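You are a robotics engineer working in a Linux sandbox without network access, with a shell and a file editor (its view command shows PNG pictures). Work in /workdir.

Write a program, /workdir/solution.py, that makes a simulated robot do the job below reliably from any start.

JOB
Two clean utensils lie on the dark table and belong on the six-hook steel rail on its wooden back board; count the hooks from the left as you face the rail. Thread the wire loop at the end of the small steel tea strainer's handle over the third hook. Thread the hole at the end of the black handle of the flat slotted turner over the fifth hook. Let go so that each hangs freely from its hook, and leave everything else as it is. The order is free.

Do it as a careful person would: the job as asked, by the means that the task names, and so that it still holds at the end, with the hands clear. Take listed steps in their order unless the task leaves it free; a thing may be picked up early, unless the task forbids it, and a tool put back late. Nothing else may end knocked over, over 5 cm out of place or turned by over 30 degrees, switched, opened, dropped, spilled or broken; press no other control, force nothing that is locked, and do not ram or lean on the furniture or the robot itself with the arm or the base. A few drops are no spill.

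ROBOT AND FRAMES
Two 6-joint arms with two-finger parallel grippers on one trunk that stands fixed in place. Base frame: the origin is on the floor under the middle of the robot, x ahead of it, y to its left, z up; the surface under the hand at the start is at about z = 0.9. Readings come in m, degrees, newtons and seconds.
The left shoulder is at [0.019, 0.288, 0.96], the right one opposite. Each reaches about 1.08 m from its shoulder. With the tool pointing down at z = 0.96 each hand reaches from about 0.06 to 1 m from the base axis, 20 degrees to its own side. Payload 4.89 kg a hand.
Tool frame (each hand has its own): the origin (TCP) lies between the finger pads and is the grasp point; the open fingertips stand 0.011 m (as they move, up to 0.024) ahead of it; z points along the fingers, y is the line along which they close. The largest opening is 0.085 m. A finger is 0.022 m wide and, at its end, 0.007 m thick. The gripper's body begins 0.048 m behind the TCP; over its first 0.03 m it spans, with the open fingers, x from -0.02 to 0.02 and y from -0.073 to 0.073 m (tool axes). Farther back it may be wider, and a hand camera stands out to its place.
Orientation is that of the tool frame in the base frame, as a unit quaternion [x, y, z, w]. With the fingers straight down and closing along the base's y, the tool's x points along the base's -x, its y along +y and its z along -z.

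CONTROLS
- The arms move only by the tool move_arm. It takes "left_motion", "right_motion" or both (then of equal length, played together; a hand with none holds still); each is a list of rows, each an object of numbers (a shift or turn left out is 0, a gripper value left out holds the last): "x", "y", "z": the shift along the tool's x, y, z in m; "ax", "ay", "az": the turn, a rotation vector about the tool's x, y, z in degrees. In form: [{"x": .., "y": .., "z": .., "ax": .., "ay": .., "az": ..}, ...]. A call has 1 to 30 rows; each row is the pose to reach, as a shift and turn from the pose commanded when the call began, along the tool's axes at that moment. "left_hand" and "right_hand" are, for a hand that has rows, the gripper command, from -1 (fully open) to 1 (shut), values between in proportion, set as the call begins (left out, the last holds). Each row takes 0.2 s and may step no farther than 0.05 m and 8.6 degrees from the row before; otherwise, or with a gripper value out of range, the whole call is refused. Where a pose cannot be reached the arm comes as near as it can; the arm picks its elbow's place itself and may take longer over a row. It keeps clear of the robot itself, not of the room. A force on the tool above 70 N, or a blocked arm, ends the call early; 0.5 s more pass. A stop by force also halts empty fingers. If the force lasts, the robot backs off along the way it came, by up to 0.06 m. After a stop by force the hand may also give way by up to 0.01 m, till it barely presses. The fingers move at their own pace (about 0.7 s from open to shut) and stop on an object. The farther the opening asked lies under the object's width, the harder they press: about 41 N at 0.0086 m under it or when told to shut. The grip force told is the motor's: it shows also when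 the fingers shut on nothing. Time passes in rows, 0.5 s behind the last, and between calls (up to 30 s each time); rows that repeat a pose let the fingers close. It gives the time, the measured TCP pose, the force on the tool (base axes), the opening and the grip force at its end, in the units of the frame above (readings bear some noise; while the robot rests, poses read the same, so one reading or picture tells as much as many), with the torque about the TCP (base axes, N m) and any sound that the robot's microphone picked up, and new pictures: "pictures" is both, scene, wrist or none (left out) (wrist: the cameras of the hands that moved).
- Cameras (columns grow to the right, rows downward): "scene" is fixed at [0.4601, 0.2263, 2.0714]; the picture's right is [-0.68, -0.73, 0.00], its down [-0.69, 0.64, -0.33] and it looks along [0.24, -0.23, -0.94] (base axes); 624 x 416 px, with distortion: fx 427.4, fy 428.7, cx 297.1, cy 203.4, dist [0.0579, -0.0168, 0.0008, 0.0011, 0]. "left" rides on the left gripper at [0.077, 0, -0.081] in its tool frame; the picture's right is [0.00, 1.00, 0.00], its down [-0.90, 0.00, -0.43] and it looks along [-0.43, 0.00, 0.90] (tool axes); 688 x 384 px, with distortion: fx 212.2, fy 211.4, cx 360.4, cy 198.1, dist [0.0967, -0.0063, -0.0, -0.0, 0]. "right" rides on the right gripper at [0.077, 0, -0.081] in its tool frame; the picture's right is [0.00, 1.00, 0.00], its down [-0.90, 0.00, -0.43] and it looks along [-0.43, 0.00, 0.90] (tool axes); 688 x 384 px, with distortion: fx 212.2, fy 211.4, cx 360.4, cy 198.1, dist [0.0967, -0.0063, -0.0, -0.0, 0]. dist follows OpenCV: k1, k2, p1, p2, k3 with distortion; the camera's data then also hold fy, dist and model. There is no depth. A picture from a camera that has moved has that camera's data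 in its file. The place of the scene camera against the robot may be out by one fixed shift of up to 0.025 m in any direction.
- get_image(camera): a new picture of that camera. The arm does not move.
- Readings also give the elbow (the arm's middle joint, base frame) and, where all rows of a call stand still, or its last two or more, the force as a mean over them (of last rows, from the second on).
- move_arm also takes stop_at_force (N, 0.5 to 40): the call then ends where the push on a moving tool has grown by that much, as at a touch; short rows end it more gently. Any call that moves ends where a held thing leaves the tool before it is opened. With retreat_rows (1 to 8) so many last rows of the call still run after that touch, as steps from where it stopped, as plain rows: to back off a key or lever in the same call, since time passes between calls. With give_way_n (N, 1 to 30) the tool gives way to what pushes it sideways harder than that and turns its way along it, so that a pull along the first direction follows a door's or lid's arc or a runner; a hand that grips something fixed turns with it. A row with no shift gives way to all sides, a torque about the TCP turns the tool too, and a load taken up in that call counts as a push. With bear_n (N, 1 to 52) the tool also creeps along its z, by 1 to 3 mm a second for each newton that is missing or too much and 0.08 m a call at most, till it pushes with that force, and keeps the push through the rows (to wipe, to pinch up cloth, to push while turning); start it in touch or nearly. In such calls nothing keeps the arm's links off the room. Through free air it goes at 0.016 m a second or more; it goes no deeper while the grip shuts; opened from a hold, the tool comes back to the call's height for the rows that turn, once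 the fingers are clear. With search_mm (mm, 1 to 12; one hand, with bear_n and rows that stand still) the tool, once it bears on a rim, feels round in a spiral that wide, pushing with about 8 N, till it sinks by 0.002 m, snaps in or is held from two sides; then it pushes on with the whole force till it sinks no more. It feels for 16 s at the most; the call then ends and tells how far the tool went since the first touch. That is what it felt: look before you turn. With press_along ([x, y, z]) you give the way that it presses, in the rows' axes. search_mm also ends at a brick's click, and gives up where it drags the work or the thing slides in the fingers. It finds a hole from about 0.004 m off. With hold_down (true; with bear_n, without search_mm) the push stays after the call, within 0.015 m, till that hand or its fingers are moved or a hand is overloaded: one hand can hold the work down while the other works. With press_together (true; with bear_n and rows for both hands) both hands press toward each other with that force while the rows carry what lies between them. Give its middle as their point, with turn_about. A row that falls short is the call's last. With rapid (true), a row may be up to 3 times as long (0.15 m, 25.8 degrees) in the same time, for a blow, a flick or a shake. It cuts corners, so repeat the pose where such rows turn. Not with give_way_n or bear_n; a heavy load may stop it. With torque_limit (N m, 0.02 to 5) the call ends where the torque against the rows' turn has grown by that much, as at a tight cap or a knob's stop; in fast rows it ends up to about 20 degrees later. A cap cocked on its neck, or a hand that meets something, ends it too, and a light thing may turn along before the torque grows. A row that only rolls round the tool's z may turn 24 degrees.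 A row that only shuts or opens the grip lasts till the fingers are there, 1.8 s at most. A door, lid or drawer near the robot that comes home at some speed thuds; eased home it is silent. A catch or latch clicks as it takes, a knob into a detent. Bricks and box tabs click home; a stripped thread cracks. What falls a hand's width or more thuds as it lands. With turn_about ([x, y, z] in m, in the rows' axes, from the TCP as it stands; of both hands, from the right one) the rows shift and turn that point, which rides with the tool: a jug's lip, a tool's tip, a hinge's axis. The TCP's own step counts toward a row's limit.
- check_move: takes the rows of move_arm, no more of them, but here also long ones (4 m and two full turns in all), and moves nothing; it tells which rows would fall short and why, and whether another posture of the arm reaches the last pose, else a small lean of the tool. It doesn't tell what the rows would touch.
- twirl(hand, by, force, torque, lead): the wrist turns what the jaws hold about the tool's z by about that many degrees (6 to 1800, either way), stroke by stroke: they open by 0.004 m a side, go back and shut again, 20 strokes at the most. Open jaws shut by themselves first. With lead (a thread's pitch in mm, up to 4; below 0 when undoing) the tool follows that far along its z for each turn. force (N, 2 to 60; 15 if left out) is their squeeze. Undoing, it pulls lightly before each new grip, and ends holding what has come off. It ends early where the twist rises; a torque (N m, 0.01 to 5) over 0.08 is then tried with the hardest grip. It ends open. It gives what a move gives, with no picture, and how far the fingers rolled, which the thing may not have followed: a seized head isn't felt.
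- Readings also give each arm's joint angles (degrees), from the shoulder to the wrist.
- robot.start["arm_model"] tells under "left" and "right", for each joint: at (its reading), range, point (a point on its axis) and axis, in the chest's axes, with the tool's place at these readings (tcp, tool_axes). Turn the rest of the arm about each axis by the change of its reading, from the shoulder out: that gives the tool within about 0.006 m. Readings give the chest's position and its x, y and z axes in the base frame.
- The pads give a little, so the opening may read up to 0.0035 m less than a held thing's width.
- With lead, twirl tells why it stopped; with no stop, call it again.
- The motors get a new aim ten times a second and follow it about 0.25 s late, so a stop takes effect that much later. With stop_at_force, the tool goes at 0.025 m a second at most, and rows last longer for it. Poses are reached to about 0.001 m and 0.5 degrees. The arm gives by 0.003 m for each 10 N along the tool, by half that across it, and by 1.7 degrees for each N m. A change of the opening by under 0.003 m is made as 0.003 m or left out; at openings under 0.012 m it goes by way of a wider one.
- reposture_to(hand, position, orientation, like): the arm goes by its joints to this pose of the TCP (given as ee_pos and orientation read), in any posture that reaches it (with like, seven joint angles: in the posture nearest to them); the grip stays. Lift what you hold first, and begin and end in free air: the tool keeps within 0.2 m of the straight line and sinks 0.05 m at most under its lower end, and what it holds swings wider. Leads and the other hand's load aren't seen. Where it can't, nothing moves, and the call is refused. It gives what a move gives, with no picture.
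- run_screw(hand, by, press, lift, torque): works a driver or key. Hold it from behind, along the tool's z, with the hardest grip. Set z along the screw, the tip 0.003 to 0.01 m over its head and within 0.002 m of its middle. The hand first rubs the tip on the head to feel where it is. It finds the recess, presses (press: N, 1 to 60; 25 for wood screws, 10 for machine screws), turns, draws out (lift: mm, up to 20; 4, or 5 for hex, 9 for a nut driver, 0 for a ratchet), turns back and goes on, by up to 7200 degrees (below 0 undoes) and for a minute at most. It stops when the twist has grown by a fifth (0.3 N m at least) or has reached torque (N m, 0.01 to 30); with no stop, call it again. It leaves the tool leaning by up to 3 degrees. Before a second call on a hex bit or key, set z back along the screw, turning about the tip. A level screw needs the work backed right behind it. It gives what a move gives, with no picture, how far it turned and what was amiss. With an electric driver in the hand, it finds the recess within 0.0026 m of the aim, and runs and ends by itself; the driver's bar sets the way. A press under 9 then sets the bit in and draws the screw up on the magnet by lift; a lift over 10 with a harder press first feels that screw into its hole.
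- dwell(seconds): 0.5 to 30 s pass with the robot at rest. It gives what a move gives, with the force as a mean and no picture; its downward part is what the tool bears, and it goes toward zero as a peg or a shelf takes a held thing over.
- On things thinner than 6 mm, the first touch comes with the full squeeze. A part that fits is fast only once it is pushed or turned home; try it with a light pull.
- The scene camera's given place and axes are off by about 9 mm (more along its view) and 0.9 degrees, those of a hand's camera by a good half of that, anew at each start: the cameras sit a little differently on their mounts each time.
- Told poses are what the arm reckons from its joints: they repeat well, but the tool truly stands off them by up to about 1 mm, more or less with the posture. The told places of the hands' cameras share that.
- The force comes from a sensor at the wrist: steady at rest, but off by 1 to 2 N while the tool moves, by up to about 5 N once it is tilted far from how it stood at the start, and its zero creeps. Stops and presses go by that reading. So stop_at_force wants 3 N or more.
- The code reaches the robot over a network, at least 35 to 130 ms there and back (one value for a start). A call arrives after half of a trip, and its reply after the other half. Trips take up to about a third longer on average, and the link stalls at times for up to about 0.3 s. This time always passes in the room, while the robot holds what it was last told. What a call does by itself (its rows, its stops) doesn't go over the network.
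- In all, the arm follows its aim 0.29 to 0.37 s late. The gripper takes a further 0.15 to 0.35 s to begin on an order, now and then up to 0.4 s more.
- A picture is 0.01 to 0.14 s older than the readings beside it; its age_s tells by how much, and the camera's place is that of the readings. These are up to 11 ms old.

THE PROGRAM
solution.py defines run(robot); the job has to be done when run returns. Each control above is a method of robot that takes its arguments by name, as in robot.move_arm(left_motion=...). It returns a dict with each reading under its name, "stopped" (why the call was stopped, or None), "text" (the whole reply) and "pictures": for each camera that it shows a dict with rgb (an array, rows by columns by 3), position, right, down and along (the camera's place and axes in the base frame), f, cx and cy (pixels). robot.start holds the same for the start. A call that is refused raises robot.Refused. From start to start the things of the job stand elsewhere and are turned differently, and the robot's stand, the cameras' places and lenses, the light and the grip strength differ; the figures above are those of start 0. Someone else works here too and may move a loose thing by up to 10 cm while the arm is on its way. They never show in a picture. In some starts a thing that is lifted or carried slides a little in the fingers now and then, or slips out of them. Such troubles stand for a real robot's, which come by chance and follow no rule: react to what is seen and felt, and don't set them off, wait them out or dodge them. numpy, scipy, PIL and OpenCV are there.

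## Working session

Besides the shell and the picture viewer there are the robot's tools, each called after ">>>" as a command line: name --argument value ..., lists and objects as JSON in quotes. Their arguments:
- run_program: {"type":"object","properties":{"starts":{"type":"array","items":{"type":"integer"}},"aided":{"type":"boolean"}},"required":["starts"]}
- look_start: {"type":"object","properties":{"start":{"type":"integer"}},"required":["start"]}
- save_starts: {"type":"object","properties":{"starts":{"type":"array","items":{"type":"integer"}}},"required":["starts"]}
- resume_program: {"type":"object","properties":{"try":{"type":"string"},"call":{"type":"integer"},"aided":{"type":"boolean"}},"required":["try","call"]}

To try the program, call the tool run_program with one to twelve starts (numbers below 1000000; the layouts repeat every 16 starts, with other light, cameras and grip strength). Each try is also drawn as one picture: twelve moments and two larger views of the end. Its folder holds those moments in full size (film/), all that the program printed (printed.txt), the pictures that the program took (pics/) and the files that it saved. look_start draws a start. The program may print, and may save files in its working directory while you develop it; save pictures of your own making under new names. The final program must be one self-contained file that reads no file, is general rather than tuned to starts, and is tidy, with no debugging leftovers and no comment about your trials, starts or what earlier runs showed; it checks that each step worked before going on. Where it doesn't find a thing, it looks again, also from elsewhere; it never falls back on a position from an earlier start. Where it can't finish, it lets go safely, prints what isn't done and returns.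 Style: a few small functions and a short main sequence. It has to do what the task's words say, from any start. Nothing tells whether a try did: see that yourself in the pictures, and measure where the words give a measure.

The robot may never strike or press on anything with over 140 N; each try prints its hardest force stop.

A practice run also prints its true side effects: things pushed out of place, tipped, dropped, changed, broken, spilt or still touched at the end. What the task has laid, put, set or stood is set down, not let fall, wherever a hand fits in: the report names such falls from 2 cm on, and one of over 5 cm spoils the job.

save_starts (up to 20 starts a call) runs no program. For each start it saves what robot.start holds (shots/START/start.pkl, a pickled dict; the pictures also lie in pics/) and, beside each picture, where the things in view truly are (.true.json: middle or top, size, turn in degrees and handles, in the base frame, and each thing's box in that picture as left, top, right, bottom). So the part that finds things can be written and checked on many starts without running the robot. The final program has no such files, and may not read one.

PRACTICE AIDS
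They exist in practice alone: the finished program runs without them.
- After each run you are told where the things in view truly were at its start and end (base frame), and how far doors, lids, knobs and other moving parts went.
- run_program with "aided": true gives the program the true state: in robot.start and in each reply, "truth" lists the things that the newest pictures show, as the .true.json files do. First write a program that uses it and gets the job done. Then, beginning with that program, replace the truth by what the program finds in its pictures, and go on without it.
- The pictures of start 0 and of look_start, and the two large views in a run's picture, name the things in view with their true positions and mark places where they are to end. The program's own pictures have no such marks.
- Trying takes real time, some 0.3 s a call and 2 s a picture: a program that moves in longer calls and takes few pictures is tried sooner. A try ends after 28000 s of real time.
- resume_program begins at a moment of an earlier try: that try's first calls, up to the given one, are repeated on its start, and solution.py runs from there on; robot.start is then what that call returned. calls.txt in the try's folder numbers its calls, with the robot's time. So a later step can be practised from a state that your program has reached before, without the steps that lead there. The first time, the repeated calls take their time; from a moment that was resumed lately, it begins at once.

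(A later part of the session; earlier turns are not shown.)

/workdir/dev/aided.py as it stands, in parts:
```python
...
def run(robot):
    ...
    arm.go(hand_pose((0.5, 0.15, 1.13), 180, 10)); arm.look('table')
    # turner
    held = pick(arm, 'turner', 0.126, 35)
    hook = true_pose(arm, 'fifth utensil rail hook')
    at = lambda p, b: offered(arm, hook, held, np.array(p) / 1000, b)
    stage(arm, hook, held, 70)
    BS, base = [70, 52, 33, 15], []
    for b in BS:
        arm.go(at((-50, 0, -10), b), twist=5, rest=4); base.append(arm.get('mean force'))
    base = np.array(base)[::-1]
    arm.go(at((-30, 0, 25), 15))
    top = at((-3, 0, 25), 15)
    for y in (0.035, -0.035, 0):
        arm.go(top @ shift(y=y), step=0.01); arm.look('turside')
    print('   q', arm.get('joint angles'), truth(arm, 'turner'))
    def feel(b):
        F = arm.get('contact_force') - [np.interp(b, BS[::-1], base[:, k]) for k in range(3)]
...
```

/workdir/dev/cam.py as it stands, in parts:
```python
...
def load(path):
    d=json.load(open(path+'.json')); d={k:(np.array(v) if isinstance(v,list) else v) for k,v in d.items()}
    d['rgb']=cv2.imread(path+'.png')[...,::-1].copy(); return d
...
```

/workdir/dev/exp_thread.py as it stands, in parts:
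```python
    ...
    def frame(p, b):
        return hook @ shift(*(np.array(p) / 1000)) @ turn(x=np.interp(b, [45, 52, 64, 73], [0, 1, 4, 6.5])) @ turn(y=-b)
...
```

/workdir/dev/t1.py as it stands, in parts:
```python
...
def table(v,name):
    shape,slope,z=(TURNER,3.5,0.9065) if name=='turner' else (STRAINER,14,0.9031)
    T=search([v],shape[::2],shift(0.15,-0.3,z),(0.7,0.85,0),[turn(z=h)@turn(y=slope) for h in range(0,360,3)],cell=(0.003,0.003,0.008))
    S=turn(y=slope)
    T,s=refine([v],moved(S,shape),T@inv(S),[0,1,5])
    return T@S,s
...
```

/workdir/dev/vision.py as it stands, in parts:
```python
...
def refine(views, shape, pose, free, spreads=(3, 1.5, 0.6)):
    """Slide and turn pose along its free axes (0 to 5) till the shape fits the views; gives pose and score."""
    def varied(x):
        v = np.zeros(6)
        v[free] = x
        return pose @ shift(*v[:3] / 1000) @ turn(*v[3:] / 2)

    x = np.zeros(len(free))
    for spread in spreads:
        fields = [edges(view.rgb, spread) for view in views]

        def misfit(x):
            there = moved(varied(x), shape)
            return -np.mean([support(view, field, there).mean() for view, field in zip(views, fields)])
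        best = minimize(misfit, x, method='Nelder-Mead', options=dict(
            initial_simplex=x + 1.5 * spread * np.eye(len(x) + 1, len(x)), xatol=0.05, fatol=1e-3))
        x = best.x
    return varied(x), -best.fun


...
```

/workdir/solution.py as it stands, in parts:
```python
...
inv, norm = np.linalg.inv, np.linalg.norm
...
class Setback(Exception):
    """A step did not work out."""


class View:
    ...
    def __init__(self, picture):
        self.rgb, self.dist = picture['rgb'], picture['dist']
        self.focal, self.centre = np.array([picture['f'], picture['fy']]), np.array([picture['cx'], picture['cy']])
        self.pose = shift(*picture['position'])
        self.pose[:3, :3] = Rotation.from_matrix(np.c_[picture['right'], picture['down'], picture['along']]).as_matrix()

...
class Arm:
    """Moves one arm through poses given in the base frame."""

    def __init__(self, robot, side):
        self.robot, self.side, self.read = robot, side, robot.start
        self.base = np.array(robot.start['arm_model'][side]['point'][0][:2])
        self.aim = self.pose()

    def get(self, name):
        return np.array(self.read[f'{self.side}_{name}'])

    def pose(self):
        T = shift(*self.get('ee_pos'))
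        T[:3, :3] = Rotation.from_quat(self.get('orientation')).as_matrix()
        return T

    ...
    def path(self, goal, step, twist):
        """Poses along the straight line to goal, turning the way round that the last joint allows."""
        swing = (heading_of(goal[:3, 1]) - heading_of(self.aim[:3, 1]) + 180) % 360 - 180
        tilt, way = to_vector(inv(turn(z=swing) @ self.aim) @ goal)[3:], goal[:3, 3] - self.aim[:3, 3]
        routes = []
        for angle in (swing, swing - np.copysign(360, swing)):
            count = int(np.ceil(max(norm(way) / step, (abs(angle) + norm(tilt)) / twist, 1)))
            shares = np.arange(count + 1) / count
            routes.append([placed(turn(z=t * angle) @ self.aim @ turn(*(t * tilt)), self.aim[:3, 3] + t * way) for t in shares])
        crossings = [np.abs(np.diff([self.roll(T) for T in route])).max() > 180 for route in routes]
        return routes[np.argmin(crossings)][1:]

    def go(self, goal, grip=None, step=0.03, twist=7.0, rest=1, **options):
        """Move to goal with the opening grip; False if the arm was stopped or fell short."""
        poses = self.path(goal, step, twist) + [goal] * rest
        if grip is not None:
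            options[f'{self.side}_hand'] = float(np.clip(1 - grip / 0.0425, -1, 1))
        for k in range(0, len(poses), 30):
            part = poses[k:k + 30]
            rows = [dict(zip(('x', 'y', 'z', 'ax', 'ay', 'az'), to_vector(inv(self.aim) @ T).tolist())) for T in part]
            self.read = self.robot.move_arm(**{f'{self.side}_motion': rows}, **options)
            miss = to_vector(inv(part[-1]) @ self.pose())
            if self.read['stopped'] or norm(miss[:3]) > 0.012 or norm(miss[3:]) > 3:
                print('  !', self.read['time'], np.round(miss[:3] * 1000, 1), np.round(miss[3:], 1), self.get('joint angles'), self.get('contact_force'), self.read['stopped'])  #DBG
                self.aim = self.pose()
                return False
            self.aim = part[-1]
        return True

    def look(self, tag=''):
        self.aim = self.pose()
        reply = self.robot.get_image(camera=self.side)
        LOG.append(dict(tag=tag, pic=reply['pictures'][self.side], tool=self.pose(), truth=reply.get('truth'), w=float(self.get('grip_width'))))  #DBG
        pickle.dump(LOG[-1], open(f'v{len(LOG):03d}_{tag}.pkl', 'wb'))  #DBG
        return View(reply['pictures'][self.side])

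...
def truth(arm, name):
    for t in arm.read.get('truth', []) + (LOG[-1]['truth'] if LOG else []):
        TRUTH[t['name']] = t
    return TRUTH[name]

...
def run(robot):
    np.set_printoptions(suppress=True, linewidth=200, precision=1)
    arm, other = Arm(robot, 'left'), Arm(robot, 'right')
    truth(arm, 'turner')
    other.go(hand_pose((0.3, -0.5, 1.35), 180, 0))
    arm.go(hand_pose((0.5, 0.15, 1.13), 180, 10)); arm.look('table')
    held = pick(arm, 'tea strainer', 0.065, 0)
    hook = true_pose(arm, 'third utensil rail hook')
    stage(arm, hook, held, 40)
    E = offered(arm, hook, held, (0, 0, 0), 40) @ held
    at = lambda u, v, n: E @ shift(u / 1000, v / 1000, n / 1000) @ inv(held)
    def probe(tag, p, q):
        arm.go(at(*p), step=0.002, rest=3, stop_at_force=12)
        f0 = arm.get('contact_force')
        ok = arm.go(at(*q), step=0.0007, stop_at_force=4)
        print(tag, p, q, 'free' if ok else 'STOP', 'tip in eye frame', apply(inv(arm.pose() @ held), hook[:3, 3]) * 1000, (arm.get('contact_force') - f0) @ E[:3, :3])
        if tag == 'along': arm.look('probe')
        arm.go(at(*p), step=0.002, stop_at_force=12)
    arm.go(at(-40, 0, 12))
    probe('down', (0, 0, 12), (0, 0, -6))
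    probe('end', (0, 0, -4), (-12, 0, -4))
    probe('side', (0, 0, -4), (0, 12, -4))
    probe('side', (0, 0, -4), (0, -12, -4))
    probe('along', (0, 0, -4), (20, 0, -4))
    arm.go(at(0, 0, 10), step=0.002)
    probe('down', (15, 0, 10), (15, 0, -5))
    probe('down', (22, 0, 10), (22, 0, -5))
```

```bash
cd /workdir; cat > dev/main.py <<'EOF'
"""Hang the tea strainer on the third hook of the rail and the slotted turner on the fifth.

The left arm does the work. Its hand camera finds things by matching their outlines to the edges in its
pictures, and the wrist force leads each utensil's eye (its hole or loop) down the tip of the hook and
round the bend. Poses are 4 x 4 matrices in metres; angles are degrees.

A utensil's frame: origin in its eye, x along the handle toward that end, z out of its upper face.
A hook's frame: origin at the top of its tip, x toward the board, z up.
"""
from typing import NamedTuple

import cv2
import numpy as np
from numpy.linalg import inv, norm
from scipy.optimize import minimize
from scipy.spatial.transform import Rotation

TABLE = 0.9                     # height of the table top
OPEN = 0.085                    # widest opening of the fingers
MIDWAY = (0.48, 0.15, 1.2)      # free air over the table, with room to turn a utensil round
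CLEAR = (-0.15, 0, -0.04)       # places of the eye in the hook's frame: well off the rail,
NEAR = (-0.06, 0, -0.01)        # in front of the hook,
SEAT = (0.015, 0, -0.022)       # and hanging
SEEN = 0.55                     # least score of a shape that is really there


class Setback(Exception):
    """A step did not work out."""


# ------------------------------------------------------------------ poses

def unit(v):
    return v / norm(v, axis=-1, keepdims=True)


def shift(x=0.0, y=0.0, z=0.0):
    T = np.eye(4)
    T[:3, 3] = x, y, z
    return T


def turn(x=0.0, y=0.0, z=0.0):
    T = np.eye(4)
    T[:3, :3] = Rotation.from_rotvec([x, y, z], degrees=True).as_matrix()
    return T


def placed(T, place):
    return shift(*(place - T[:3, 3])) @ T


def apply(T, X):
    return np.asarray(X) @ T[:3, :3].T + T[:3, 3]


def between(A, B):
    """Shift and rotation vector that lead from A to B, in the axes of A."""
    T = inv(A) @ B
    return T[:3, 3], Rotation.from_matrix(T[:3, :3]).as_rotvec(degrees=True)


def close(A, B, distance, angle):
    way, twist = between(A, B)
    return norm(way) < distance and norm(twist) < angle


def heading_of(v):
    return np.degrees(np.arctan2(v[1], v[0]))


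def hand_pose(place, heading, lean):
    """Fingers down with the camera toward heading, then leant to point toward that heading."""
    return shift(*place) @ turn(z=heading) @ turn(y=-lean) @ turn(x=180)


# ------------------------------------------------------------------ shapes

def wire(points, radius=0.0, mirror=False, spacing=3.0):
    """Rows of place, direction and radius along a line of points given in mm; radius 0 is a plain edge."""
    points = np.array(points, float)
    lengths = np.r_[0, np.cumsum(norm(np.diff(points, axis=0), axis=1))]
    marks = np.linspace(0, lengths[-1], int(lengths[-1] / spacing) + 2)
    P = np.stack([np.interp(marks, lengths, column) for column in points.T], 1) / 1000
    rows = np.c_[(P[1:] + P[:-1]) / 2, unit(np.diff(P, axis=0)), np.full(len(P) - 1, radius / 1000)]
    return np.r_[rows, rows * [1, -1, 1, 1, -1, 1, 1]] if mirror else rows


def arc(x, radius, angle):
    return [(x + radius * np.cos(a), radius * np.sin(a), 0) for a in np.radians(np.linspace(0, angle, 16))]


def moved(T, shape):
    return np.c_[apply(T, shape[:, :3]), shape[:, 3:6] @ T[:3, :3].T, shape[:, 6]]


PADS = wire([(-11, 43.7, -12), (-11, 43.7, 7.5), (11, 43.7, 7.5), (11, 43.7, -26.5), (11, 48.9, -26.5),
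             (11, 48.9, 7.5), (11, 43.7, 7.5)], mirror=True, spacing=1.5)
HOOK = wire([(0, 0, 0), (0.4, 0, -11), (2.2, 0, -16), (6.5, 0, -19), (22, 0, -19.2), (26.5, 0, -17),
             (28.7, 0, -12), (29, 0, 30)], 1.6, spacing=2)
HOOK_PLACES = [shift(y=-0.1 * k) for k in range(6)]
RAIL = np.vstack([moved(T, HOOK[::2]) for T in HOOK_PLACES] + [wire([(38, 35, 37), (38, -535, 37)], 4, spacing=12)])
LOOP = wire(arc(2, 7.7, 90) + [(-50, 6.6, 0)], 1.1, True, 2)
BOWL = np.r_[wire([(-50, 6.6, 0), (-77.5, 6, 0), (-96, 9.8, 0)], 1.1, True, 4), wire(arc(-131.3, 33.8, 180), 1.8, True, 4)]
HANDLE = wire(arc(0, 11.6, 90) + [(-20, 12.2, 0), (-42, 12, 0), (-80, 10, 0), (-111, 8.3, 0), (-111, 0, 0)], mirror=True)
BLADE = np.r_[wire([(-112, 0, 0), (-170, 0, -1), (-200, 0, -6), (-215, 0, -13)], 4.3),
              wire([(-217, 6, -15), (-217, 15, -15), (-222, 24, -15), (-246, 36.5, -16), (-309, 38, -15),
                    (-316, 35, -14), (-319, 28, -14), (-319, 0, -14)], mirror=True, spacing=5),
              wire([(-254, 6.5, -16), (-295, 6.5, -15)], 2.2, True, 5),
              wire([(-254, 19.5, -16), (-295, 19.5, -15)], 2.2, True, 5)]


class Utensil(NamedTuple):
    name: str
    hook: int           # counted from the left
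    handle: np.ndarray  # shape of the part that the camera sees when the utensil is held
    head: np.ndarray    # shape of the rest
    height: float       # of the eye over the table, as it lies
    slope: float        # of the handle, as it lies
    back: float         # from the eye to the grip
    width: float        # opening that the grip reads there
    lean: float         # of the hand at the grip, so that the camera sees the eye
    tilts: tuple        # of the handle as the eye goes over the tip, and when it has come round the bend
    give: float         # how far the eye yields across the handle, m per N


STRAINER = Utensil('tea strainer', 3, LOOP, BOWL, 0.0036, 14, 0.066, 0.0175, 10, (35, 81), 0.0003)
TURNER = Utensil('slotted turner', 5, HANDLE, BLADE, 0.0065, 3.5, 0.133, 0.0088, 35, (12, 66), 0.0005)


# ------------------------------------------------------------------ matching shapes to pictures

class View:
    """A picture with the pose and lens of its camera; error is by how much the camera's told place is off."""

    def __init__(self, picture, error):
        self.rgb, self.dist = picture['rgb'], picture['dist']
        self.focal, self.centre = np.array([picture['f'], picture['fy']]), np.array([picture['cx'], picture['cy']])
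        self.pose = shift(*(picture['position'] - error))
        self.pose[:3, :3] = Rotation.from_matrix(np.c_[picture['right'], picture['down'], picture['along']]).as_matrix()

    def pixels(self, X):
        c = apply(inv(self.pose), X)
        flat = c[..., :2] / np.maximum(c[..., 2:], 1e-3)
        r2 = np.minimum((flat ** 2).sum(-1, keepdims=True), 5.0)
        return (flat * (1 + self.dist[0] * r2 + self.dist[1] * r2 ** 2) * self.focal + self.centre).astype(np.float32)


def blur(image, sigma):
    return cv2.GaussianBlur(image, (0, 0), sigma)


def sample(image, pixels):
    return cv2.remap(image, pixels, None, cv2.INTER_LINEAR)


def edges(rgb, spread):
    """Strength of the edges against the contrast nearby, times cosine and sine of twice their direction."""
    down, right = np.gradient(blur(np.log(rgb.astype(np.float32) + 25), 0.7), axis=(0, 1))
    field = np.dstack([(down ** 2 - right ** 2).sum(2), -2 * (down * right).sum(2)])
    field = blur(field, spread) / (blur((down ** 2 + right ** 2).sum(2), spread + 2) + 0.002)[..., None]
    return field / np.sqrt(norm(field, axis=2, keepdims=True) + 0.3)


def doubled(directions):
    x, y = directions.T
    return np.c_[x * x - y * y, 2 * x * y]


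def score(views, fields, shape):
    """How well the edges in the views bear out a shape in the base frame: about 1 if it is there, 0 if not."""
    P, along, radius = shape[:, :3], shape[:, 3:6], shape[:, 6:]
    total = 0.0
    for view, field in zip(views, fields):
        side = unit(np.cross(along, P - view.pose[:3, 3])) * radius
        pixels = view.pixels(np.stack([P + side, P - side, P + side + 0.001 * along]))
        total += (sample(field, pixels[:2]).mean(0) * doubled(unit(pixels[2] - pixels[0] + 1e-6))).sum(1).mean()
    return total / len(views)


def refine(views, parts, pose, free):
    """Move pose along its free axes (0 to 2 shift, 3 to 5 turn) till the parts fit. Gives it and the worst part's score."""
    def varied(x):
        v = np.zeros(6)
        v[free] = x
        return pose @ shift(*v[:3] / 1000) @ turn(*v[3:] / 2)

    shape, x = np.vstack(parts), np.zeros(len(free))
    for spread in (2.5, 1.2, 0.6):
        fields = [edges(view.rgb, spread) for view in views]
        options = dict(initial_simplex=x + spread * np.eye(len(x) + 1, len(x)), xatol=0.05, fatol=1e-3)
        x = minimize(lambda x: -score(views, fields, moved(varied(x), shape)), x, method='Nelder-Mead', options=options).x
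    return varied(x), min(score(views, fields, moved(varied(x), part)) for part in parts)


def search(views, shape, box, reach, cell, stances):
    """Try the shape in each stance at every cell within reach of the middle of box, whose z faces the cameras."""
    cell = np.array([cell, cell, 2.5 * cell])
    shapes = [moved(inv(placed(box, np.zeros(3))) @ placed(stance, np.zeros(3)), shape) for stance in stances]
    steps = [np.round(rows[:, :3] / cell).astype(int) for rows in shapes]
    low, high, half = np.min(steps, (0, 1)), np.max(steps, (0, 1)), np.round(reach / cell).astype(int)
    xs, ys, zs = (np.arange(first, last + 1) * size for first, last, size in zip(low - half, high + half, cell))
    volume = np.zeros((len(zs), 2, len(ys), len(xs)), np.float32)
    for view in views:
        soft = blur(view.rgb, 0.4 * cell[0] * view.focal[0] / norm(view.pose[:3, 3] - box[:3, 3]))
        for layer, z in zip(volume, zs):
            pixels = view.pixels(apply(box, np.stack(np.broadcast_arrays(xs, ys[:, None], z), -1)))
            inside = cv2.erode(sample(np.ones(soft.shape[:2], np.float32), pixels), np.ones((7, 7)))
            layer += np.moveaxis(edges(sample(soft, pixels), 1.3), 2, 0) * inside
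    nx, ny, nz = 2 * half + 1
    found = []
    for stance, rows, step in zip(stances, shapes, steps):
        total = np.zeros((nz, ny, nx), np.float32)
        for (i, j, k), (cos, sin) in zip(step - low, doubled(rows[:, 3:5]).tolist()):
            part = volume[k:k + nz, :, j:j + ny, i:i + nx]
            total += cos * part[:, 0] + sin * part[:, 1]
        index = np.unravel_index(total.argmax(), total.shape)[::-1]
        found.append((total.max(), placed(stance, apply(box, (index - half) * cell))))
    return max(found, key=lambda entry: entry[0])[1]


def locate(views, parts, guess, reach, free, turns=(np.eye(4),)):
    """Pose and score of a thing that is within reach of guess."""
    box = placed(views[0].pose, guess[:3, 3])
    pose = search(views, np.vstack(parts), box, reach, 0.001, [guess @ T for T in turns])
    return refine(views, parts, pose, free)


# ------------------------------------------------------------------ the arm

class Arm:
    """Moves one arm through poses given in the base frame."""

    def __init__(self, robot, side):
        self.robot, self.side, self.reply = robot, side, robot.start
        self.base = np.array(robot.start['arm_model'][side]['point'][0][:2])
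        self.aim = self.pose()
        self.camera_error = np.zeros(3)

    def read(self, name):
        return np.array(self.reply[f'{self.side}_{name}'])

    def pose(self):
        T = shift(*self.read('ee_pos'))
        T[:3, :3] = Rotation.from_quat(self.read('orientation')).as_matrix()
        return T

    def holds(self, utensil):
        return abs(self.read('grip_width') - utensil.width) < 0.0035

    def roll(self, T):
        """Angle of the last joint with the tool at T, from 0 to 360; it stops 5 short of either end."""
        wrist = apply(T, [0, 0, -0.242])[:2] - self.base
        azimuth = heading_of(wrist) + np.sign(self.base[1]) * np.degrees(np.arcsin(min(1, 0.1333 / norm(wrist))))
        fifth_axis = np.cross(T[:3, 2], turn(z=azimuth)[:3, 1])
        return heading_of(fifth_axis @ T[:3, :2]) % 360

    def path(self, goal, step):
        """Poses along the straight line to goal, turning the way round that the last joint allows."""
        swing = (heading_of(goal[:3, 1]) - heading_of(self.aim[:3, 1]) + 180) % 360 - 180
        tilt, way = between(turn(z=swing) @ self.aim, goal)[1], goal[:3, 3] - self.aim[:3, 3]
        routes = []
        for angle in (swing, swing - np.copysign(360, swing)):
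            count = int(np.ceil(max(norm(way) / step, (abs(angle) + norm(tilt)) / 6, 1)))
            routes.append([placed(turn(z=t * angle) @ self.aim @ turn(*t * tilt), self.aim[:3, 3] + t * way)
                           for t in np.linspace(0, 1, count + 1)])
        return min(routes, key=lambda route: np.abs(np.diff([self.roll(T) for T in route])).max() > 180)[1:]

    def move(self, goal, grip=None, step=0.025, rest=0, **options):
        """Move to goal with the opening grip, and rest there for some rows. False if stopped or fallen short."""
        poses = self.path(goal, step) + [goal] * rest
        if grip is not None:
            options[f'{self.side}_hand'] = 1 - 2 * grip / OPEN
        for first in range(0, len(poses), 30):
            part = poses[first:first + 30]
            rows = [dict(zip(('x', 'y', 'z', 'ax', 'ay', 'az'), np.hstack(between(self.aim, T)).tolist())) for T in part]
            self.reply = self.robot.move_arm(**{f'{self.side}_motion': rows}, **options)
            if self.reply['stopped'] or not close(part[-1], self.pose(), 0.012, 3):
                if 'as was asked' not in str(self.reply['stopped']): dbg('  !', self.reply['time'], between(part[-1], self.pose()), self.read('joint angles'), self.read('contact_force'), self.reply['stopped'])  #DBG
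                self.aim = self.pose()
                return False
            self.aim = part[-1]
        return True

    def go(self, goal, **options):
        """Move through what should be free air."""
        if not self.move(goal, **options):
            raise Setback(self.reply['stopped'] or 'the arm fell short')

    def look(self, goal, **options):
        self.go(goal, rest=2, **options)
        self.aim = self.pose()
        picture = self.robot.get_image(camera=self.side)['pictures'][self.side]
        log(self, picture)  #DBG
        return View(picture, self.aim[:3, :3] @ self.camera_error)


# ------------------------------------------------------------------ finding things

def calibrate(arm):
    """Find the error in the camera's told place from where the open finger pads appear."""
    for lean in (-30, 0, -60):
        view = arm.look(hand_pose((0.45, 0.15, 1.4), 180, lean), grip=OPEN)
        pads, fit = locate([view], [PADS], arm.aim, 0.02, [0, 1, 2])
        dbg('pads', between(arm.aim, pads)[0] * 1000, fit)  #DBG
        if fit > SEEN:
            arm.camera_error = between(arm.aim, pads)[0]
            return
    raise Setback('the camera does not show the fingers')


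def find_rail(arm):
    """Pose of the first hook, from fitting the whole rail with its six hooks."""
    box = shift(0.85, 0.35, 1.37) @ turn(z=90) @ turn(x=90)
    for x, z, ys in ((0.6, 1.46, (0.25, 0.1, -0.05)), (0.56, 1.42, (-0.1, 0.05, 0.2, 0.35))):
        views = [arm.look(hand_pose((x, y, z), 180, -62)) for y in ys]
        rail = search(views, RAIL, box, (0.3, 0.1, 0.15), 0.003, [turn(z=yaw) for yaw in range(-14, 15, 2)])
        rail, fit = refine(views, [RAIL], rail, [0, 1, 2, 5])
        dbg('rail', versus(rail @ HOOK_PLACES[2], 'third'), fit, np.array([score(views, [edges(v.rgb, 0.6) for v in views], moved(rail @ shift(y=-0.1 * k), HOOK)) for k in range(-1, 7)]))  #DBG
        if fit > 0.4:
            arm.go(hand_pose((0.5, 0.15, 1.3), 180, 0))
            return rail
    raise Setback('the rail was not found')


def spot(view, utensil):
    """Pose of the utensil if the view shows it lying on the table, else None."""
    slope = turn(y=utensil.slope)
    parts = [moved(slope, utensil.handle), moved(slope, utensil.head)]
    box = shift(0.53, 0.12, TABLE + utensil.height)
    pose = search([view], np.vstack(parts)[::2], box, (0.4, 0.45, 0), 0.003, [turn(z=yaw) for yaw in range(0, 360, 3)])
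    pose, fit = refine([view], parts, pose, [0, 1, 5])
    dbg('spot', versus(pose @ slope, utensil.name), fit)  #DBG
    return pose @ slope if fit > SEEN else None


def find(arm, utensil):
    for x, y in ((0.5, 0.15), (0.62, 0.15), (0.38, 0.15), (0.42, -0.02), (0.6, 0.0), (0.6, 0.33), (0.42, 0.33)):
        eye = spot(arm.look(hand_pose((x, y, TABLE + 0.24), 180, 10), grip=OPEN), utensil)
        if eye is not None:
            return eye
    raise Setback('it was not found on the table')


# ------------------------------------------------------------------ picking up

def grip_pose(utensil, eye):
    """Tool pose that grips the lying utensil with the fingertips just over the table."""
    point = apply(eye, [-utensil.back, 0, 0])
    T = hand_pose(point, heading_of(eye[:3, 0]), utensil.lean)
    return T @ shift(z=(TABLE + 0.0275 - point[2]) / T[2, 2])


def within_roll(arm, T):
    """T, turned a little about the vertical if the last joint would be at its stop."""
    roll = arm.roll(T)
    return placed(turn(z=np.clip(roll, 8, 352) - roll) @ T, T[:3, 3])


def hover(arm, utensil):
    """Go over the utensil and look till it lies where it was last seen. Gives its pose."""
    eye = find(arm, utensil)
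    for _ in range(5):
        above = within_roll(arm, shift(z=0.09) @ grip_pose(utensil, eye) @ shift(-0.02))
        if not close(arm.aim, above, 0.1, 20):
            arm.go(placed(arm.aim, np.r_[arm.aim[:2, 3], TABLE + 0.24]))
            arm.go(placed(above, np.r_[above[:2, 3], TABLE + 0.24]))
        before, eye = eye, spot(arm.look(above), utensil)
        if eye is None:
            arm.go(shift(z=0.12) @ arm.aim)
            eye = find(arm, utensil)
        elif close(before, eye, 0.012, 4):
            return eye
    raise Setback('it does not lie still')


def pick_up(arm, utensil):
    """Grip the utensil and lift it. Gives the pose of its eye in the tool's frame and the tool's pose at the grip."""
    eye = hover(arm, utensil)
    planned = grip_pose(utensil, eye)
    grip = within_roll(arm, planned)
    arm.go(shift(z=0.05) @ grip, grip=0.04)
    arm.move(shift(z=0.006) @ grip, step=0.005, stop_at_force=8)
    arm.move(shift(z=-0.012) @ grip, step=0.001, stop_at_force=4)
    dbg('touch', (arm.aim[2, 3] - grip[2, 3]) * 1000)  #DBG
    if not -0.009 < arm.aim[2, 3] - grip[2, 3] < 0.001:
        raise Setback('the fingertips did not meet the table beside it')
    arm.go(shift(z=0.003) @ arm.aim)
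    arm.go(arm.aim, grip=0, rest=6)
    dbg('width', arm.read('grip_width') * 1000)  #DBG
    if not arm.holds(utensil):
        raise Setback('the fingers missed it')
    grip = arm.aim
    arm.go(shift(z=0.12) @ grip, step=0.012)
    return inv(planned) @ eye, grip


# ------------------------------------------------------------------ hanging

def offer(arm, hook, held, place, tilt):
    """Tool pose with the eye at place in the hook's frame and the handle tilted, swung about the eye's own
    axis as far as the last joint needs."""
    eye = hook @ shift(*place) @ turn(y=-tilt)
    for swing in np.arange(0, -60, -0.5):
        T = eye @ turn(z=swing) @ inv(held)
        if 270 < arm.roll(T) < 348:
            return T
    raise Setback('the wrist cannot turn it to the hook')


def sight(arm, utensil, hook, held):
    """Measure the hook and the held eye in the same pictures, taken from either side. Gives both poses."""
    pose = offer(arm, hook, held, (-0.025, 0, 0.01), utensil.tilts[0])
    views, seen = [], []
    for side in (0.035, -0.035):
        views.append(arm.look(pose @ shift(y=side), step=0.015))
        eye, fit = locate(views[-1:], [utensil.handle], arm.aim @ held, 0.02, [0, 1, 2, 4],
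                          [turn(y=pitch) for pitch in range(-15, 16, 5)])
        dbg('eye', versus(eye, utensil.name), fit, 'slid', np.hstack(between(arm.aim @ held, eye)) * [1000, 1000, 1000, 1, 1, 1])  #DBG
        seen.append((fit, inv(arm.aim) @ eye))
    eye_fit, held = max(seen, key=lambda entry: entry[0])
    hook, hook_fit = locate(views, [HOOK], hook, 0.015, [0, 1, 2])
    dbg('hook', versus(hook, 'third' if utensil.hook == 3 else 'fifth'), hook_fit)  #DBG
    if eye_fit < SEEN or hook_fit < 0.3:
        raise Setback('its eye or the hook does not show')
    return hook, held


def thread(arm, utensil, hook, held, idle):
    """Lower the eye over the tip and turn it round the bend, yielding to the hook at every step.

    idle gives the force that the wrist reads at each tilt in free air. True if the hook then bears a pull on
    the handle; otherwise the eye is taken back the way it came."""
    tilt, last = utensil.tilts
    place = apply(turn(y=-tilt), [0, 0, 0.012])
    trail, blocked = [offer(arm, hook, held, place + (-0.02, 0, 0.003), tilt)], 0
    arm.go(trail[0], step=0.01)
    for _ in range(80):
        trail.append(offer(arm, hook, held, place, tilt))
        arm.move(trail[-1], step=0.008, stop_at_force=20)
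        axes = (arm.pose() @ held)[:3, :3]
        force = (arm.read('contact_force') - idle(tilt)) @ axes
        blocked = blocked + 1 if force[2] > 1.5 and place[2] > -0.004 else 0
        TRACE.append(np.r_[place * 1000, tilt, force])  #DBG
        if not arm.holds(utensil) or blocked > 4 or norm(force) > 15:
            break
        if tilt == last and place[0] > 0.011:
            pulled = shift(*-0.012 * axes[:, 0]) @ arm.aim
            stopped = not arm.move(pulled, step=0.001, stop_at_force=4)
            dbg('threaded', trace(), 'pull', stopped, between(trail[-1], arm.aim)[0] * 1000)  #DBG
            if stopped and arm.holds(utensil):
                return True
            break
        give = np.clip((force - (0, 0, 2.5)) * (0.0002, 0.8 * utensil.give, utensil.give), -0.0015, 0.0015)
        place = place + hook[:3, :3].T @ axes @ give
        if place[2] < -0.008 or tilt > utensil.tilts[0]:
            tilt = min(last, tilt + 3)
    dbg('not threaded', trace(True))  #DBG
    for pose in trail[::-2] + trail[:1]:
        arm.move(pose, step=0.008, stop_at_force=25)
    return False


def settle(arm, utensil, hook, held):
    """Bring the grip under the hook, so that the utensil turns upright between the fingers and won't swing."""
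    start = arm.aim
    point = apply(inv(hook) @ start @ held, [-utensil.back, 0, 0])
    for x in np.linspace(point[0], SEAT[0] - 0.003, 7)[1:]:
        drop = np.sqrt(utensil.back ** 2 - (SEAT[0] - x) ** 2) - np.sqrt(utensil.back ** 2 - (SEAT[0] - point[0]) ** 2)
        arm.move(shift(*hook[:3, :3] @ (x - point[0], 0, -drop)) @ start, stop_at_force=15)
        TRACE.append(arm.read('contact_force'))  #DBG
    dbg('settle', np.array(TRACE)); TRACE.clear()  #DBG


def hangs(arm, utensil, hook, held):
    """Look whether the utensil hangs from the hook."""
    upright = hook @ shift(*SEAT) @ turn(y=-88)
    turns = [turn(x=twist) @ turn(z=sway) for twist in (-40, -20, 0, 20, 40) for sway in (-4, -2, 0, 2, 4)]
    for side in (0, 0.04, -0.04):
        view = arm.look(offer(arm, hook, held, (CLEAR[0], side, 0), utensil.tilts[1]), grip=OPEN)
        eye, fit = locate([view], [utensil.handle, utensil.head], upright, 0.01, [0, 1, 3, 4, 5], turns)
        dbg('hangs', np.hstack(between(upright, eye)) * [1000, 1000, 1000, 1, 1, 1], fit)  #DBG
        if fit > 0.4:
            return True
    return False


def hang(arm, utensil, hook, held):
    """Carry the held utensil to the hook, thread it and let go."""
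    tilts = np.linspace(*utensil.tilts, 5)
    arm.go(placed(arm.aim, MIDWAY))
    arm.go(placed(offer(arm, hook, held, CLEAR, 20), MIDWAY))
    arm.go(offer(arm, hook, held, CLEAR, tilts[0]))
    readings = []
    for tilt in tilts:
        arm.go(offer(arm, hook, held, NEAR, tilt), rest=4)
        readings.append(arm.read('mean force'))
    for tilt in tilts[-2::-1]:
        arm.go(offer(arm, hook, held, NEAR, tilt))
    for offset in ((0, 0), (0, 0), (0.0025, 0), (-0.0025, 0), (0, 0.0025), (0, -0.0025)):
        hook, held = sight(arm, utensil, hook, held)
        if thread(arm, utensil, hook @ shift(*offset), held, lambda t: [np.interp(t, tilts, f) for f in np.transpose(readings)]):
            break
    else:
        raise Setback('its eye did not go over the hook')
    if tilts[-1] < 75:
        settle(arm, utensil, hook, held)
    arm.go(arm.aim, grip=0.04, rest=5)
    arm.go(arm.aim @ shift(z=-0.06), step=0.01)
    done = hangs(arm, utensil, hook, held)
    for tilt in tilts[::-1]:
        arm.go(offer(arm, hook, held, CLEAR, tilt))
    arm.go(placed(offer(arm, hook, held, CLEAR, 20), MIDWAY))
    if not done:
        raise Setback('it does not hang')


def run(robot):
    arm = Arm(robot, 'left')
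    Arm(robot, 'right').go(hand_pose((0.3, -0.5, 1.35), 180, 0))
    calibrate(arm)
    rail = find_rail(arm)
    for utensil in (STRAINER, TURNER):
        held, grip = pick_up(arm, utensil)
        hang(arm, utensil, rail @ HOOK_PLACES[utensil.hook - 1], held)
EOF
cat > dev/dbg.py <<'EOF'


import pickle, sys
LOG, TRACE, TRUTH = [], [], {}
def dbg(*a):
    with np.printoptions(precision=1, suppress=True, linewidth=300):
        print(*[round(x, 2) if isinstance(x, float) else (np.round(x * 100).astype(int) if a[0] == 'rail' and isinstance(x, np.ndarray) and len(x) == 8 else ' '.join(str(x).split())) for x in a])
def log(arm, picture):
    tag = sys._getframe(2).f_code.co_name
    t = arm.robot.LAST.get('truth') if hasattr(arm.robot, 'LAST') else None
    for x in t or []: TRUTH[x['name']] = x
    LOG.append(dict(tag=tag, pic=picture, tool=arm.pose(), truth=t, w=float(arm.read('grip_width')), error=arm.camera_error))
    pickle.dump(LOG[-1], open(f'v{len(LOG):03d}_{tag}.pkl', 'wb'))
def true_pose(truth, name):
    t = [v for k, v in truth.items() if k in name or k.startswith(name)]
    if not t: return None
    t = t[0]
    if 'top' in t: return shift(*t['top'][:2], 1.382) @ turn(z=t['yaw'] + 90) @ shift(-0.0138)
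    c, hd = np.array(t['centre']), np.array(t['handles'][0])
    x = hd - c; h = heading_of(x)
    if t['tilt'] < 8: h = t['yaw'] + 180 if abs((t['yaw'] + 180 - h + 180) % 360 - 180) < 90 else t['yaw']
    pitch = np.degrees(np.arcsin(x[2] / norm(x)))
    if t['name'] == 'turner': return shift(*c) @ turn(z=h) @ turn(y=-pitch - 0.3 if t['tilt'] > 8 else 0) @ shift(0.155, 0, -0.003) @ turn(y=3.5)
    return shift(*c) @ turn(z=h) @ turn(y=-pitch - 13.7 if t['tilt'] > 8 else 0) @ shift(0.041, 0, -0.0095) @ turn(y=14) @ shift(0.043)
def versus(T, name):
    G = true_pose(TRUTH, name)
    if G is None: return np.r_[T[:3, 3] * 1000, heading_of(T[:3, 0])]
    w, r = between(G, T)
    return np.r_[w * 1000, r]
def trace(full=False):
    A = np.array(TRACE); TRACE.clear()
    if full: return A[::2]
    entry = A[A[:, 2] > -7]
    return f'{len(A)} steps, entry from {A[0, :3].round(1)} to {entry[-1, :3].round(1)} maxF {np.abs(entry[:, 4:]).max(0).round(1)}; end {A[-1, :3].round(1)} maxF {np.abs(A[:, 4:]).max(0).round(1)}'
_run = run
def run(robot):
    class Spy:
        start, Refused = robot.start, robot.Refused
        def get_image(self, **k):
            self.LAST = robot.get_image(**k); return self.LAST
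        def __getattr__(self, n): return getattr(robot, n)
    _run(Spy())
EOF
cat > dev/build.sh <<'EOF'
#!/bin/sh
# dbg: with the debug lines; anything else: the clean program
cd /workdir
if [ "$1" = dbg ]; then cat dev/main.py dev/dbg.py > solution.py; else grep -v '#DBG' dev/main.py > solution.py; fi
python3 -m py_compile solution.py
EOF
chmod +x dev/build.sh; dev/build.sh dbg
```

```text
(no output)
```

>>> run_program --starts '[0]' --aided true

```text
start 0: the program ran to its end; ended at 273 s after 189 calls; force stops 0; side effects: none; picture: runs/019_start0/film.png
truly, at the start (base frame, m): tea strainer middle [0.435, 0.083, 0.924], turned 61.0 degrees; third utensil rail hook top [0.874, 0.129, 1.365], turned -92.0 degrees; turner middle [0.569, 0.161, 0.91], turned 88.0 degrees; fifth utensil rail hook top [0.866, -0.071, 1.365], turned -92.0 degrees
truly, at the end (base frame, m): tea strainer middle [0.867, 0.13, 1.274], turned -9.0 degrees; third utensil rail hook top [0.874, 0.129, 1.365], turned -92.0 degrees; turner middle [0.869, -0.072, 1.206], turned -8.0 degrees; fifth utensil rail hook top [0.866, -0.071, 1.365], turned -92.0 degrees; oil bottle cap middle [0.395, -0.442, 1.063], turned -91.0 degrees; vinegar bottle cap middle [0.399, -0.332, 1.043], turned -85.0 degrees; oil bottle middle [0.395, -0.442, 0.984], turned -91.0 degrees; tomato middle [0.776, 0.13, 0.926]; slotted spoon middle [0.879, 0.229, 1.207], turned 170.0 degrees; tomato middle [0.78, 0.224, 0.926]; dressing mixer head middle [0.678, -0.614, 1.22], slid to 0.0 (shut 0.0, open 0.128); bread roll middle [0.682, 0.387, 0.923]; tomato middle [0.773, 0.03, 0.926]; dressing jar lid middle [0.394, -0.202, 0.984], turned -101.0 degrees; mixing cup middle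 [0.388, -0.602, 0.953], turned 88.0 degrees; vinegar bottle middle [0.399, -0.332, 0.974], turned -85.0 degrees
truly, parts that move: dressing mixer head slides from 0 (shut) to 128 (open) mm: 0 at the start, 0 to 0 on the way, 0 at the end; topping jar clasp turns from 0 (shut) to 100 (open) degrees: 0 at the start, 0 to 0 on the way, 0 at the end; topping jar clasp turns from 0 (shut) to 100 (open) degrees: 0 at the start, 0 to 0 on the way, 0 at the end; topping jar clasp turns from 0 (shut) to 100 (open) degrees: 0 at the start, 0 to 0 on the way, 0 at the end; topping jar lid turns from 0 (shut) to 125 (open) degrees: -0 at the start, -0 to -0 on the way, -0 at the end; topping jar lid turns from 0 (shut) to 125 (open) degrees: -0 at the start, -0 to -0 on the way, -0 at the end; topping jar lid turns from 0 (shut) to 125 (open) degrees: -0 at the start, -0 to -0 on the way, -0 at the end; topping jar clasp turns from 0 (shut) to 100 (open) degrees: 0 at the start, 0 to 0 on the way, 0 at the end
pads [-6.6 2.2 3.3] 0.91043586
rail [-1.3 2.1 -2.1 0. 0. 0. ] 0.61739546 [-2 58 15 64 62 71 70 -2]
spot [ 0.3 -1.3 -0.4 -0. -0. 0.2] 0.9586676
spot [-0.3 0.1 -0.6 -0.1 -0. 0.4] 0.98332447
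touch -2.9
width 17.5
eye [-0.6 -0.6 2.8 12.4 -3.6 -0.5] 1.0889312 slid [-0.3 -0.2 3.5 -0. -4. 0. ]
eye [-30.6 2.3 -8.7 12.6 4.3 1.2] 0.91193867 slid [-30. -0.1 -7.8 0. 3.2 0. ]
hook [-1.1 -0.2 1.1 0. 0. 0. ] 0.8912669
threaded 58 steps, entry from [-6.9 0. 9.8] to [ 0.3 0.8 -6.9] maxF [5.1 0.9 2.1]; end [ 11.7 1.5 -18.1] maxF [5.1 1.7 2.4] pull True [-5.7 -0.1 -1.8]
hangs [-0.7 1.2 5.5 -1.9 1.8 0.4] 1.0164676
spot [-0.7 -2.8 -0.5 0. -0. -0.3] 0.870393
spot [ 1.2 -1.2 -0.4 0. -0. -0.5] 0.5705214
touch -2.4
width 8.8
eye [-0.6 -1. 4.7 6.6 -2.9 0.1] 1.3295147 slid [-1.9 -0.4 3.2 -0. -2.8 -0. ]
eye [-0.6 -1.1 4.3 6.2 -4.7 -0.1] 1.3244925 slid [-2.3 -0.4 2.8 0. -4.5 -0. ]
hook [-1.9 -0.3 1.9 0. 0. 0. ] 0.82318413
threaded 34 steps, entry from [-2.5 0. 11.7] to [-0.7 0.5 -5.6] maxF [1.1 0.6 0.7]; end [ 11.9 -0.2 -19.9] maxF [2.6 0.6 1.6] pull True [-0.3 -0.4 -1.2]
settle [[ 0.2 -0.5 0.1] [-0.5 -0.1 -0.7] [-0.7 0. -1.2] [-0.9 -0.4 -1.3] [-1.4 -0.8 -1.4] [-1.7 -1. -0.6]]
hangs [ 1.6 -0.5 -5.7 -3.9 -0.3 -0.2] 0.9636749
```

```bash
cd /workdir; cat runs/019_start0/printed.txt | cut -c1-400
```

```text
pads [-6.6 2.2 3.3] 0.91043586
rail [-1.3 2.1 -2.1 0. 0. 0. ] 0.61739546 [-2 58 15 64 62 71 70 -2]
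spot [ 0.3 -1.3 -0.4 -0. -0. 0.2] 0.9586676
spot [-0.3 0.1 -0.6 -0.1 -0. 0.4] 0.98332447
touch -2.9
width 17.5
eye [-0.6 -0.6 2.8 12.4 -3.6 -0.5] 1.0889312 slid [-0.3 -0.2 3.5 -0. -4. 0. ]
eye [-30.6 2.3 -8.7 12.6 4.3 1.2] 0.91193867 slid [-30. -0.1 -7.8 0. 3.2 0. ]
hook [-1.1 -0.2 1.1 0. 0. 0. ] 0.8912669
threaded 58 steps, entry from [-6.9 0. 9.8] to [ 0.3 0.8 -6.9] maxF [5.1 0.9 2.1]; end [ 11.7 1.5 -18.1] maxF [5.1 1.7 2.4] pull True [-5.7 -0.1 -1.8]
hangs [-0.7 1.2 5.5 -1.9 1.8 0.4] 1.0164676
spot [-0.7 -2.8 -0.5 0. -0. -0.3] 0.870393
spot [ 1.2 -1.2 -0.4 0. -0. -0.5] 0.5705214
touch -2.4
width 8.8
eye [-0.6 -1. 4.7 6.6 -2.9 0.1] 1.3295147 slid [-1.9 -0.4 3.2 -0. -2.8 -0. ]
eye [-0.6 -1.1 4.3 6.2 -4.7 -0.1] 1.3244925 slid [-2.3 -0.4 2.8 0. -4.5 -0. ]
hook [-1.9 -0.3 1.9 0. 0. 0. ] 0.82318413
threaded 34 steps, entry from [-2.5 0. 11.7] to [-0.7 0.5 -5.6] maxF [1.1 0.6 0.7]; end [ 11.9 -0.2 -19.9] maxF [2.6 0.6 1.6] pull True [-0.3 -0.4 -1.2]
settle [[ 0.2 -0.5 0.1] [-0.5 -0.1 -0.7] [-0.7 0. -1.2] [-0.9 -0.4 -1.3] [-1.4 -0.8 -1.4] [-1.7 -1. -0.6]]
hangs [ 1.6 -0.5 -5.7 -3.9 -0.3 -0.2] 0.9636749
```

View /workdir/runs/019_start0/film.png

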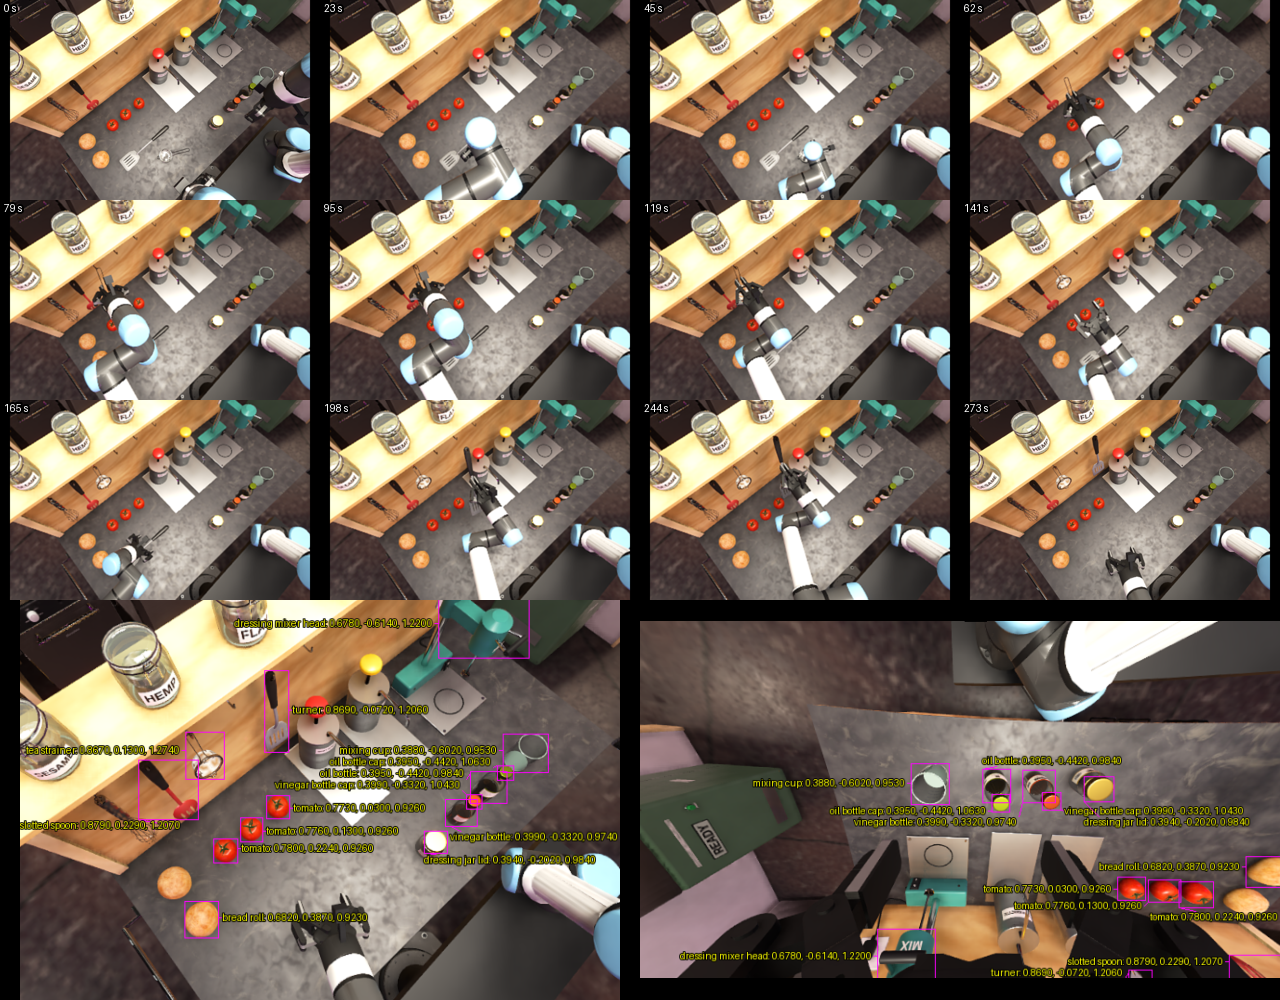

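```bash
cd /workdir; cat > dev/lab.py <<'EOF'
import sys,glob,pickle,time
exec(open('/workdir/dev/main.py').read()); exec(open('/workdir/dev/dbg.py').read())
np.set_printoptions(precision=1,suppress=True,linewidth=200)
def views(run,tag='*'):
    out=[]
    for f in sorted(glob.glob(f'/workdir/runs/{run}*/v*_{tag}.pkl')):
        d=pickle.load(open(f,'rb'))
        v=View(d['pic'],d['tool'][:3,:3]@d.get('error',np.zeros(3))); v.tool=d['tool']; v.d=d; v.name=f.split('/')[-2]+'/'+f.split('/')[-1][:-4]
        v.truth={t['name']:t for t in d['truth'] or []}; out.append(v)
    return out
def sheet(path,ims,cols):
    H=max(i.shape[0] for i in ims); W=max(i.shape[1] for i in ims); rows=-(-len(ims)//cols)
    M=np.zeros((H*rows,W*cols,3),np.uint8)
    for k,i in enumerate(ims): M[k//cols*H:k//cols*H+i.shape[0],k%cols*W:k%cols*W+i.shape[1]]=i if i.ndim==3 else i[...,None]
    cv2.imwrite(path,M[...,::-1])
def draw(v,shape,T,sc=2,box=None):
    im=cv2.resize(v.rgb,None,fx=sc,fy=sc,interpolation=cv2.INTER_CUBIC)
    for p in v.pixels(apply(T,shape[:,:3])): cv2.circle(im,(int(round((p[0]+.5)*sc-.5)),int(round((p[1]+.5)*sc-.5))),1,(0,255,0),-1)
    return im if box is None else im[box[1]*sc:box[3]*sc,box[0]*sc:box[2]*sc]
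EOF
cd dev; python3 - <<'EOF'
from lab import *
vs=views('019'); print([v.name[11:] for v in vs])
sheet('../view/a.png',[v.rgb for v in vs if v.d['tag'] in ('sight','hangs')],2)
EOF
```

```text
['v001_calibrate', 'v002_find_rail', 'v003_find_rail', 'v004_find_rail', 'v005_find', 'v006_hover', 'v007_sight', 'v008_sight', 'v009_hangs', 'v010_find', 'v011_hover', 'v012_sight', 'v013_sight', 'v014_hangs']
```

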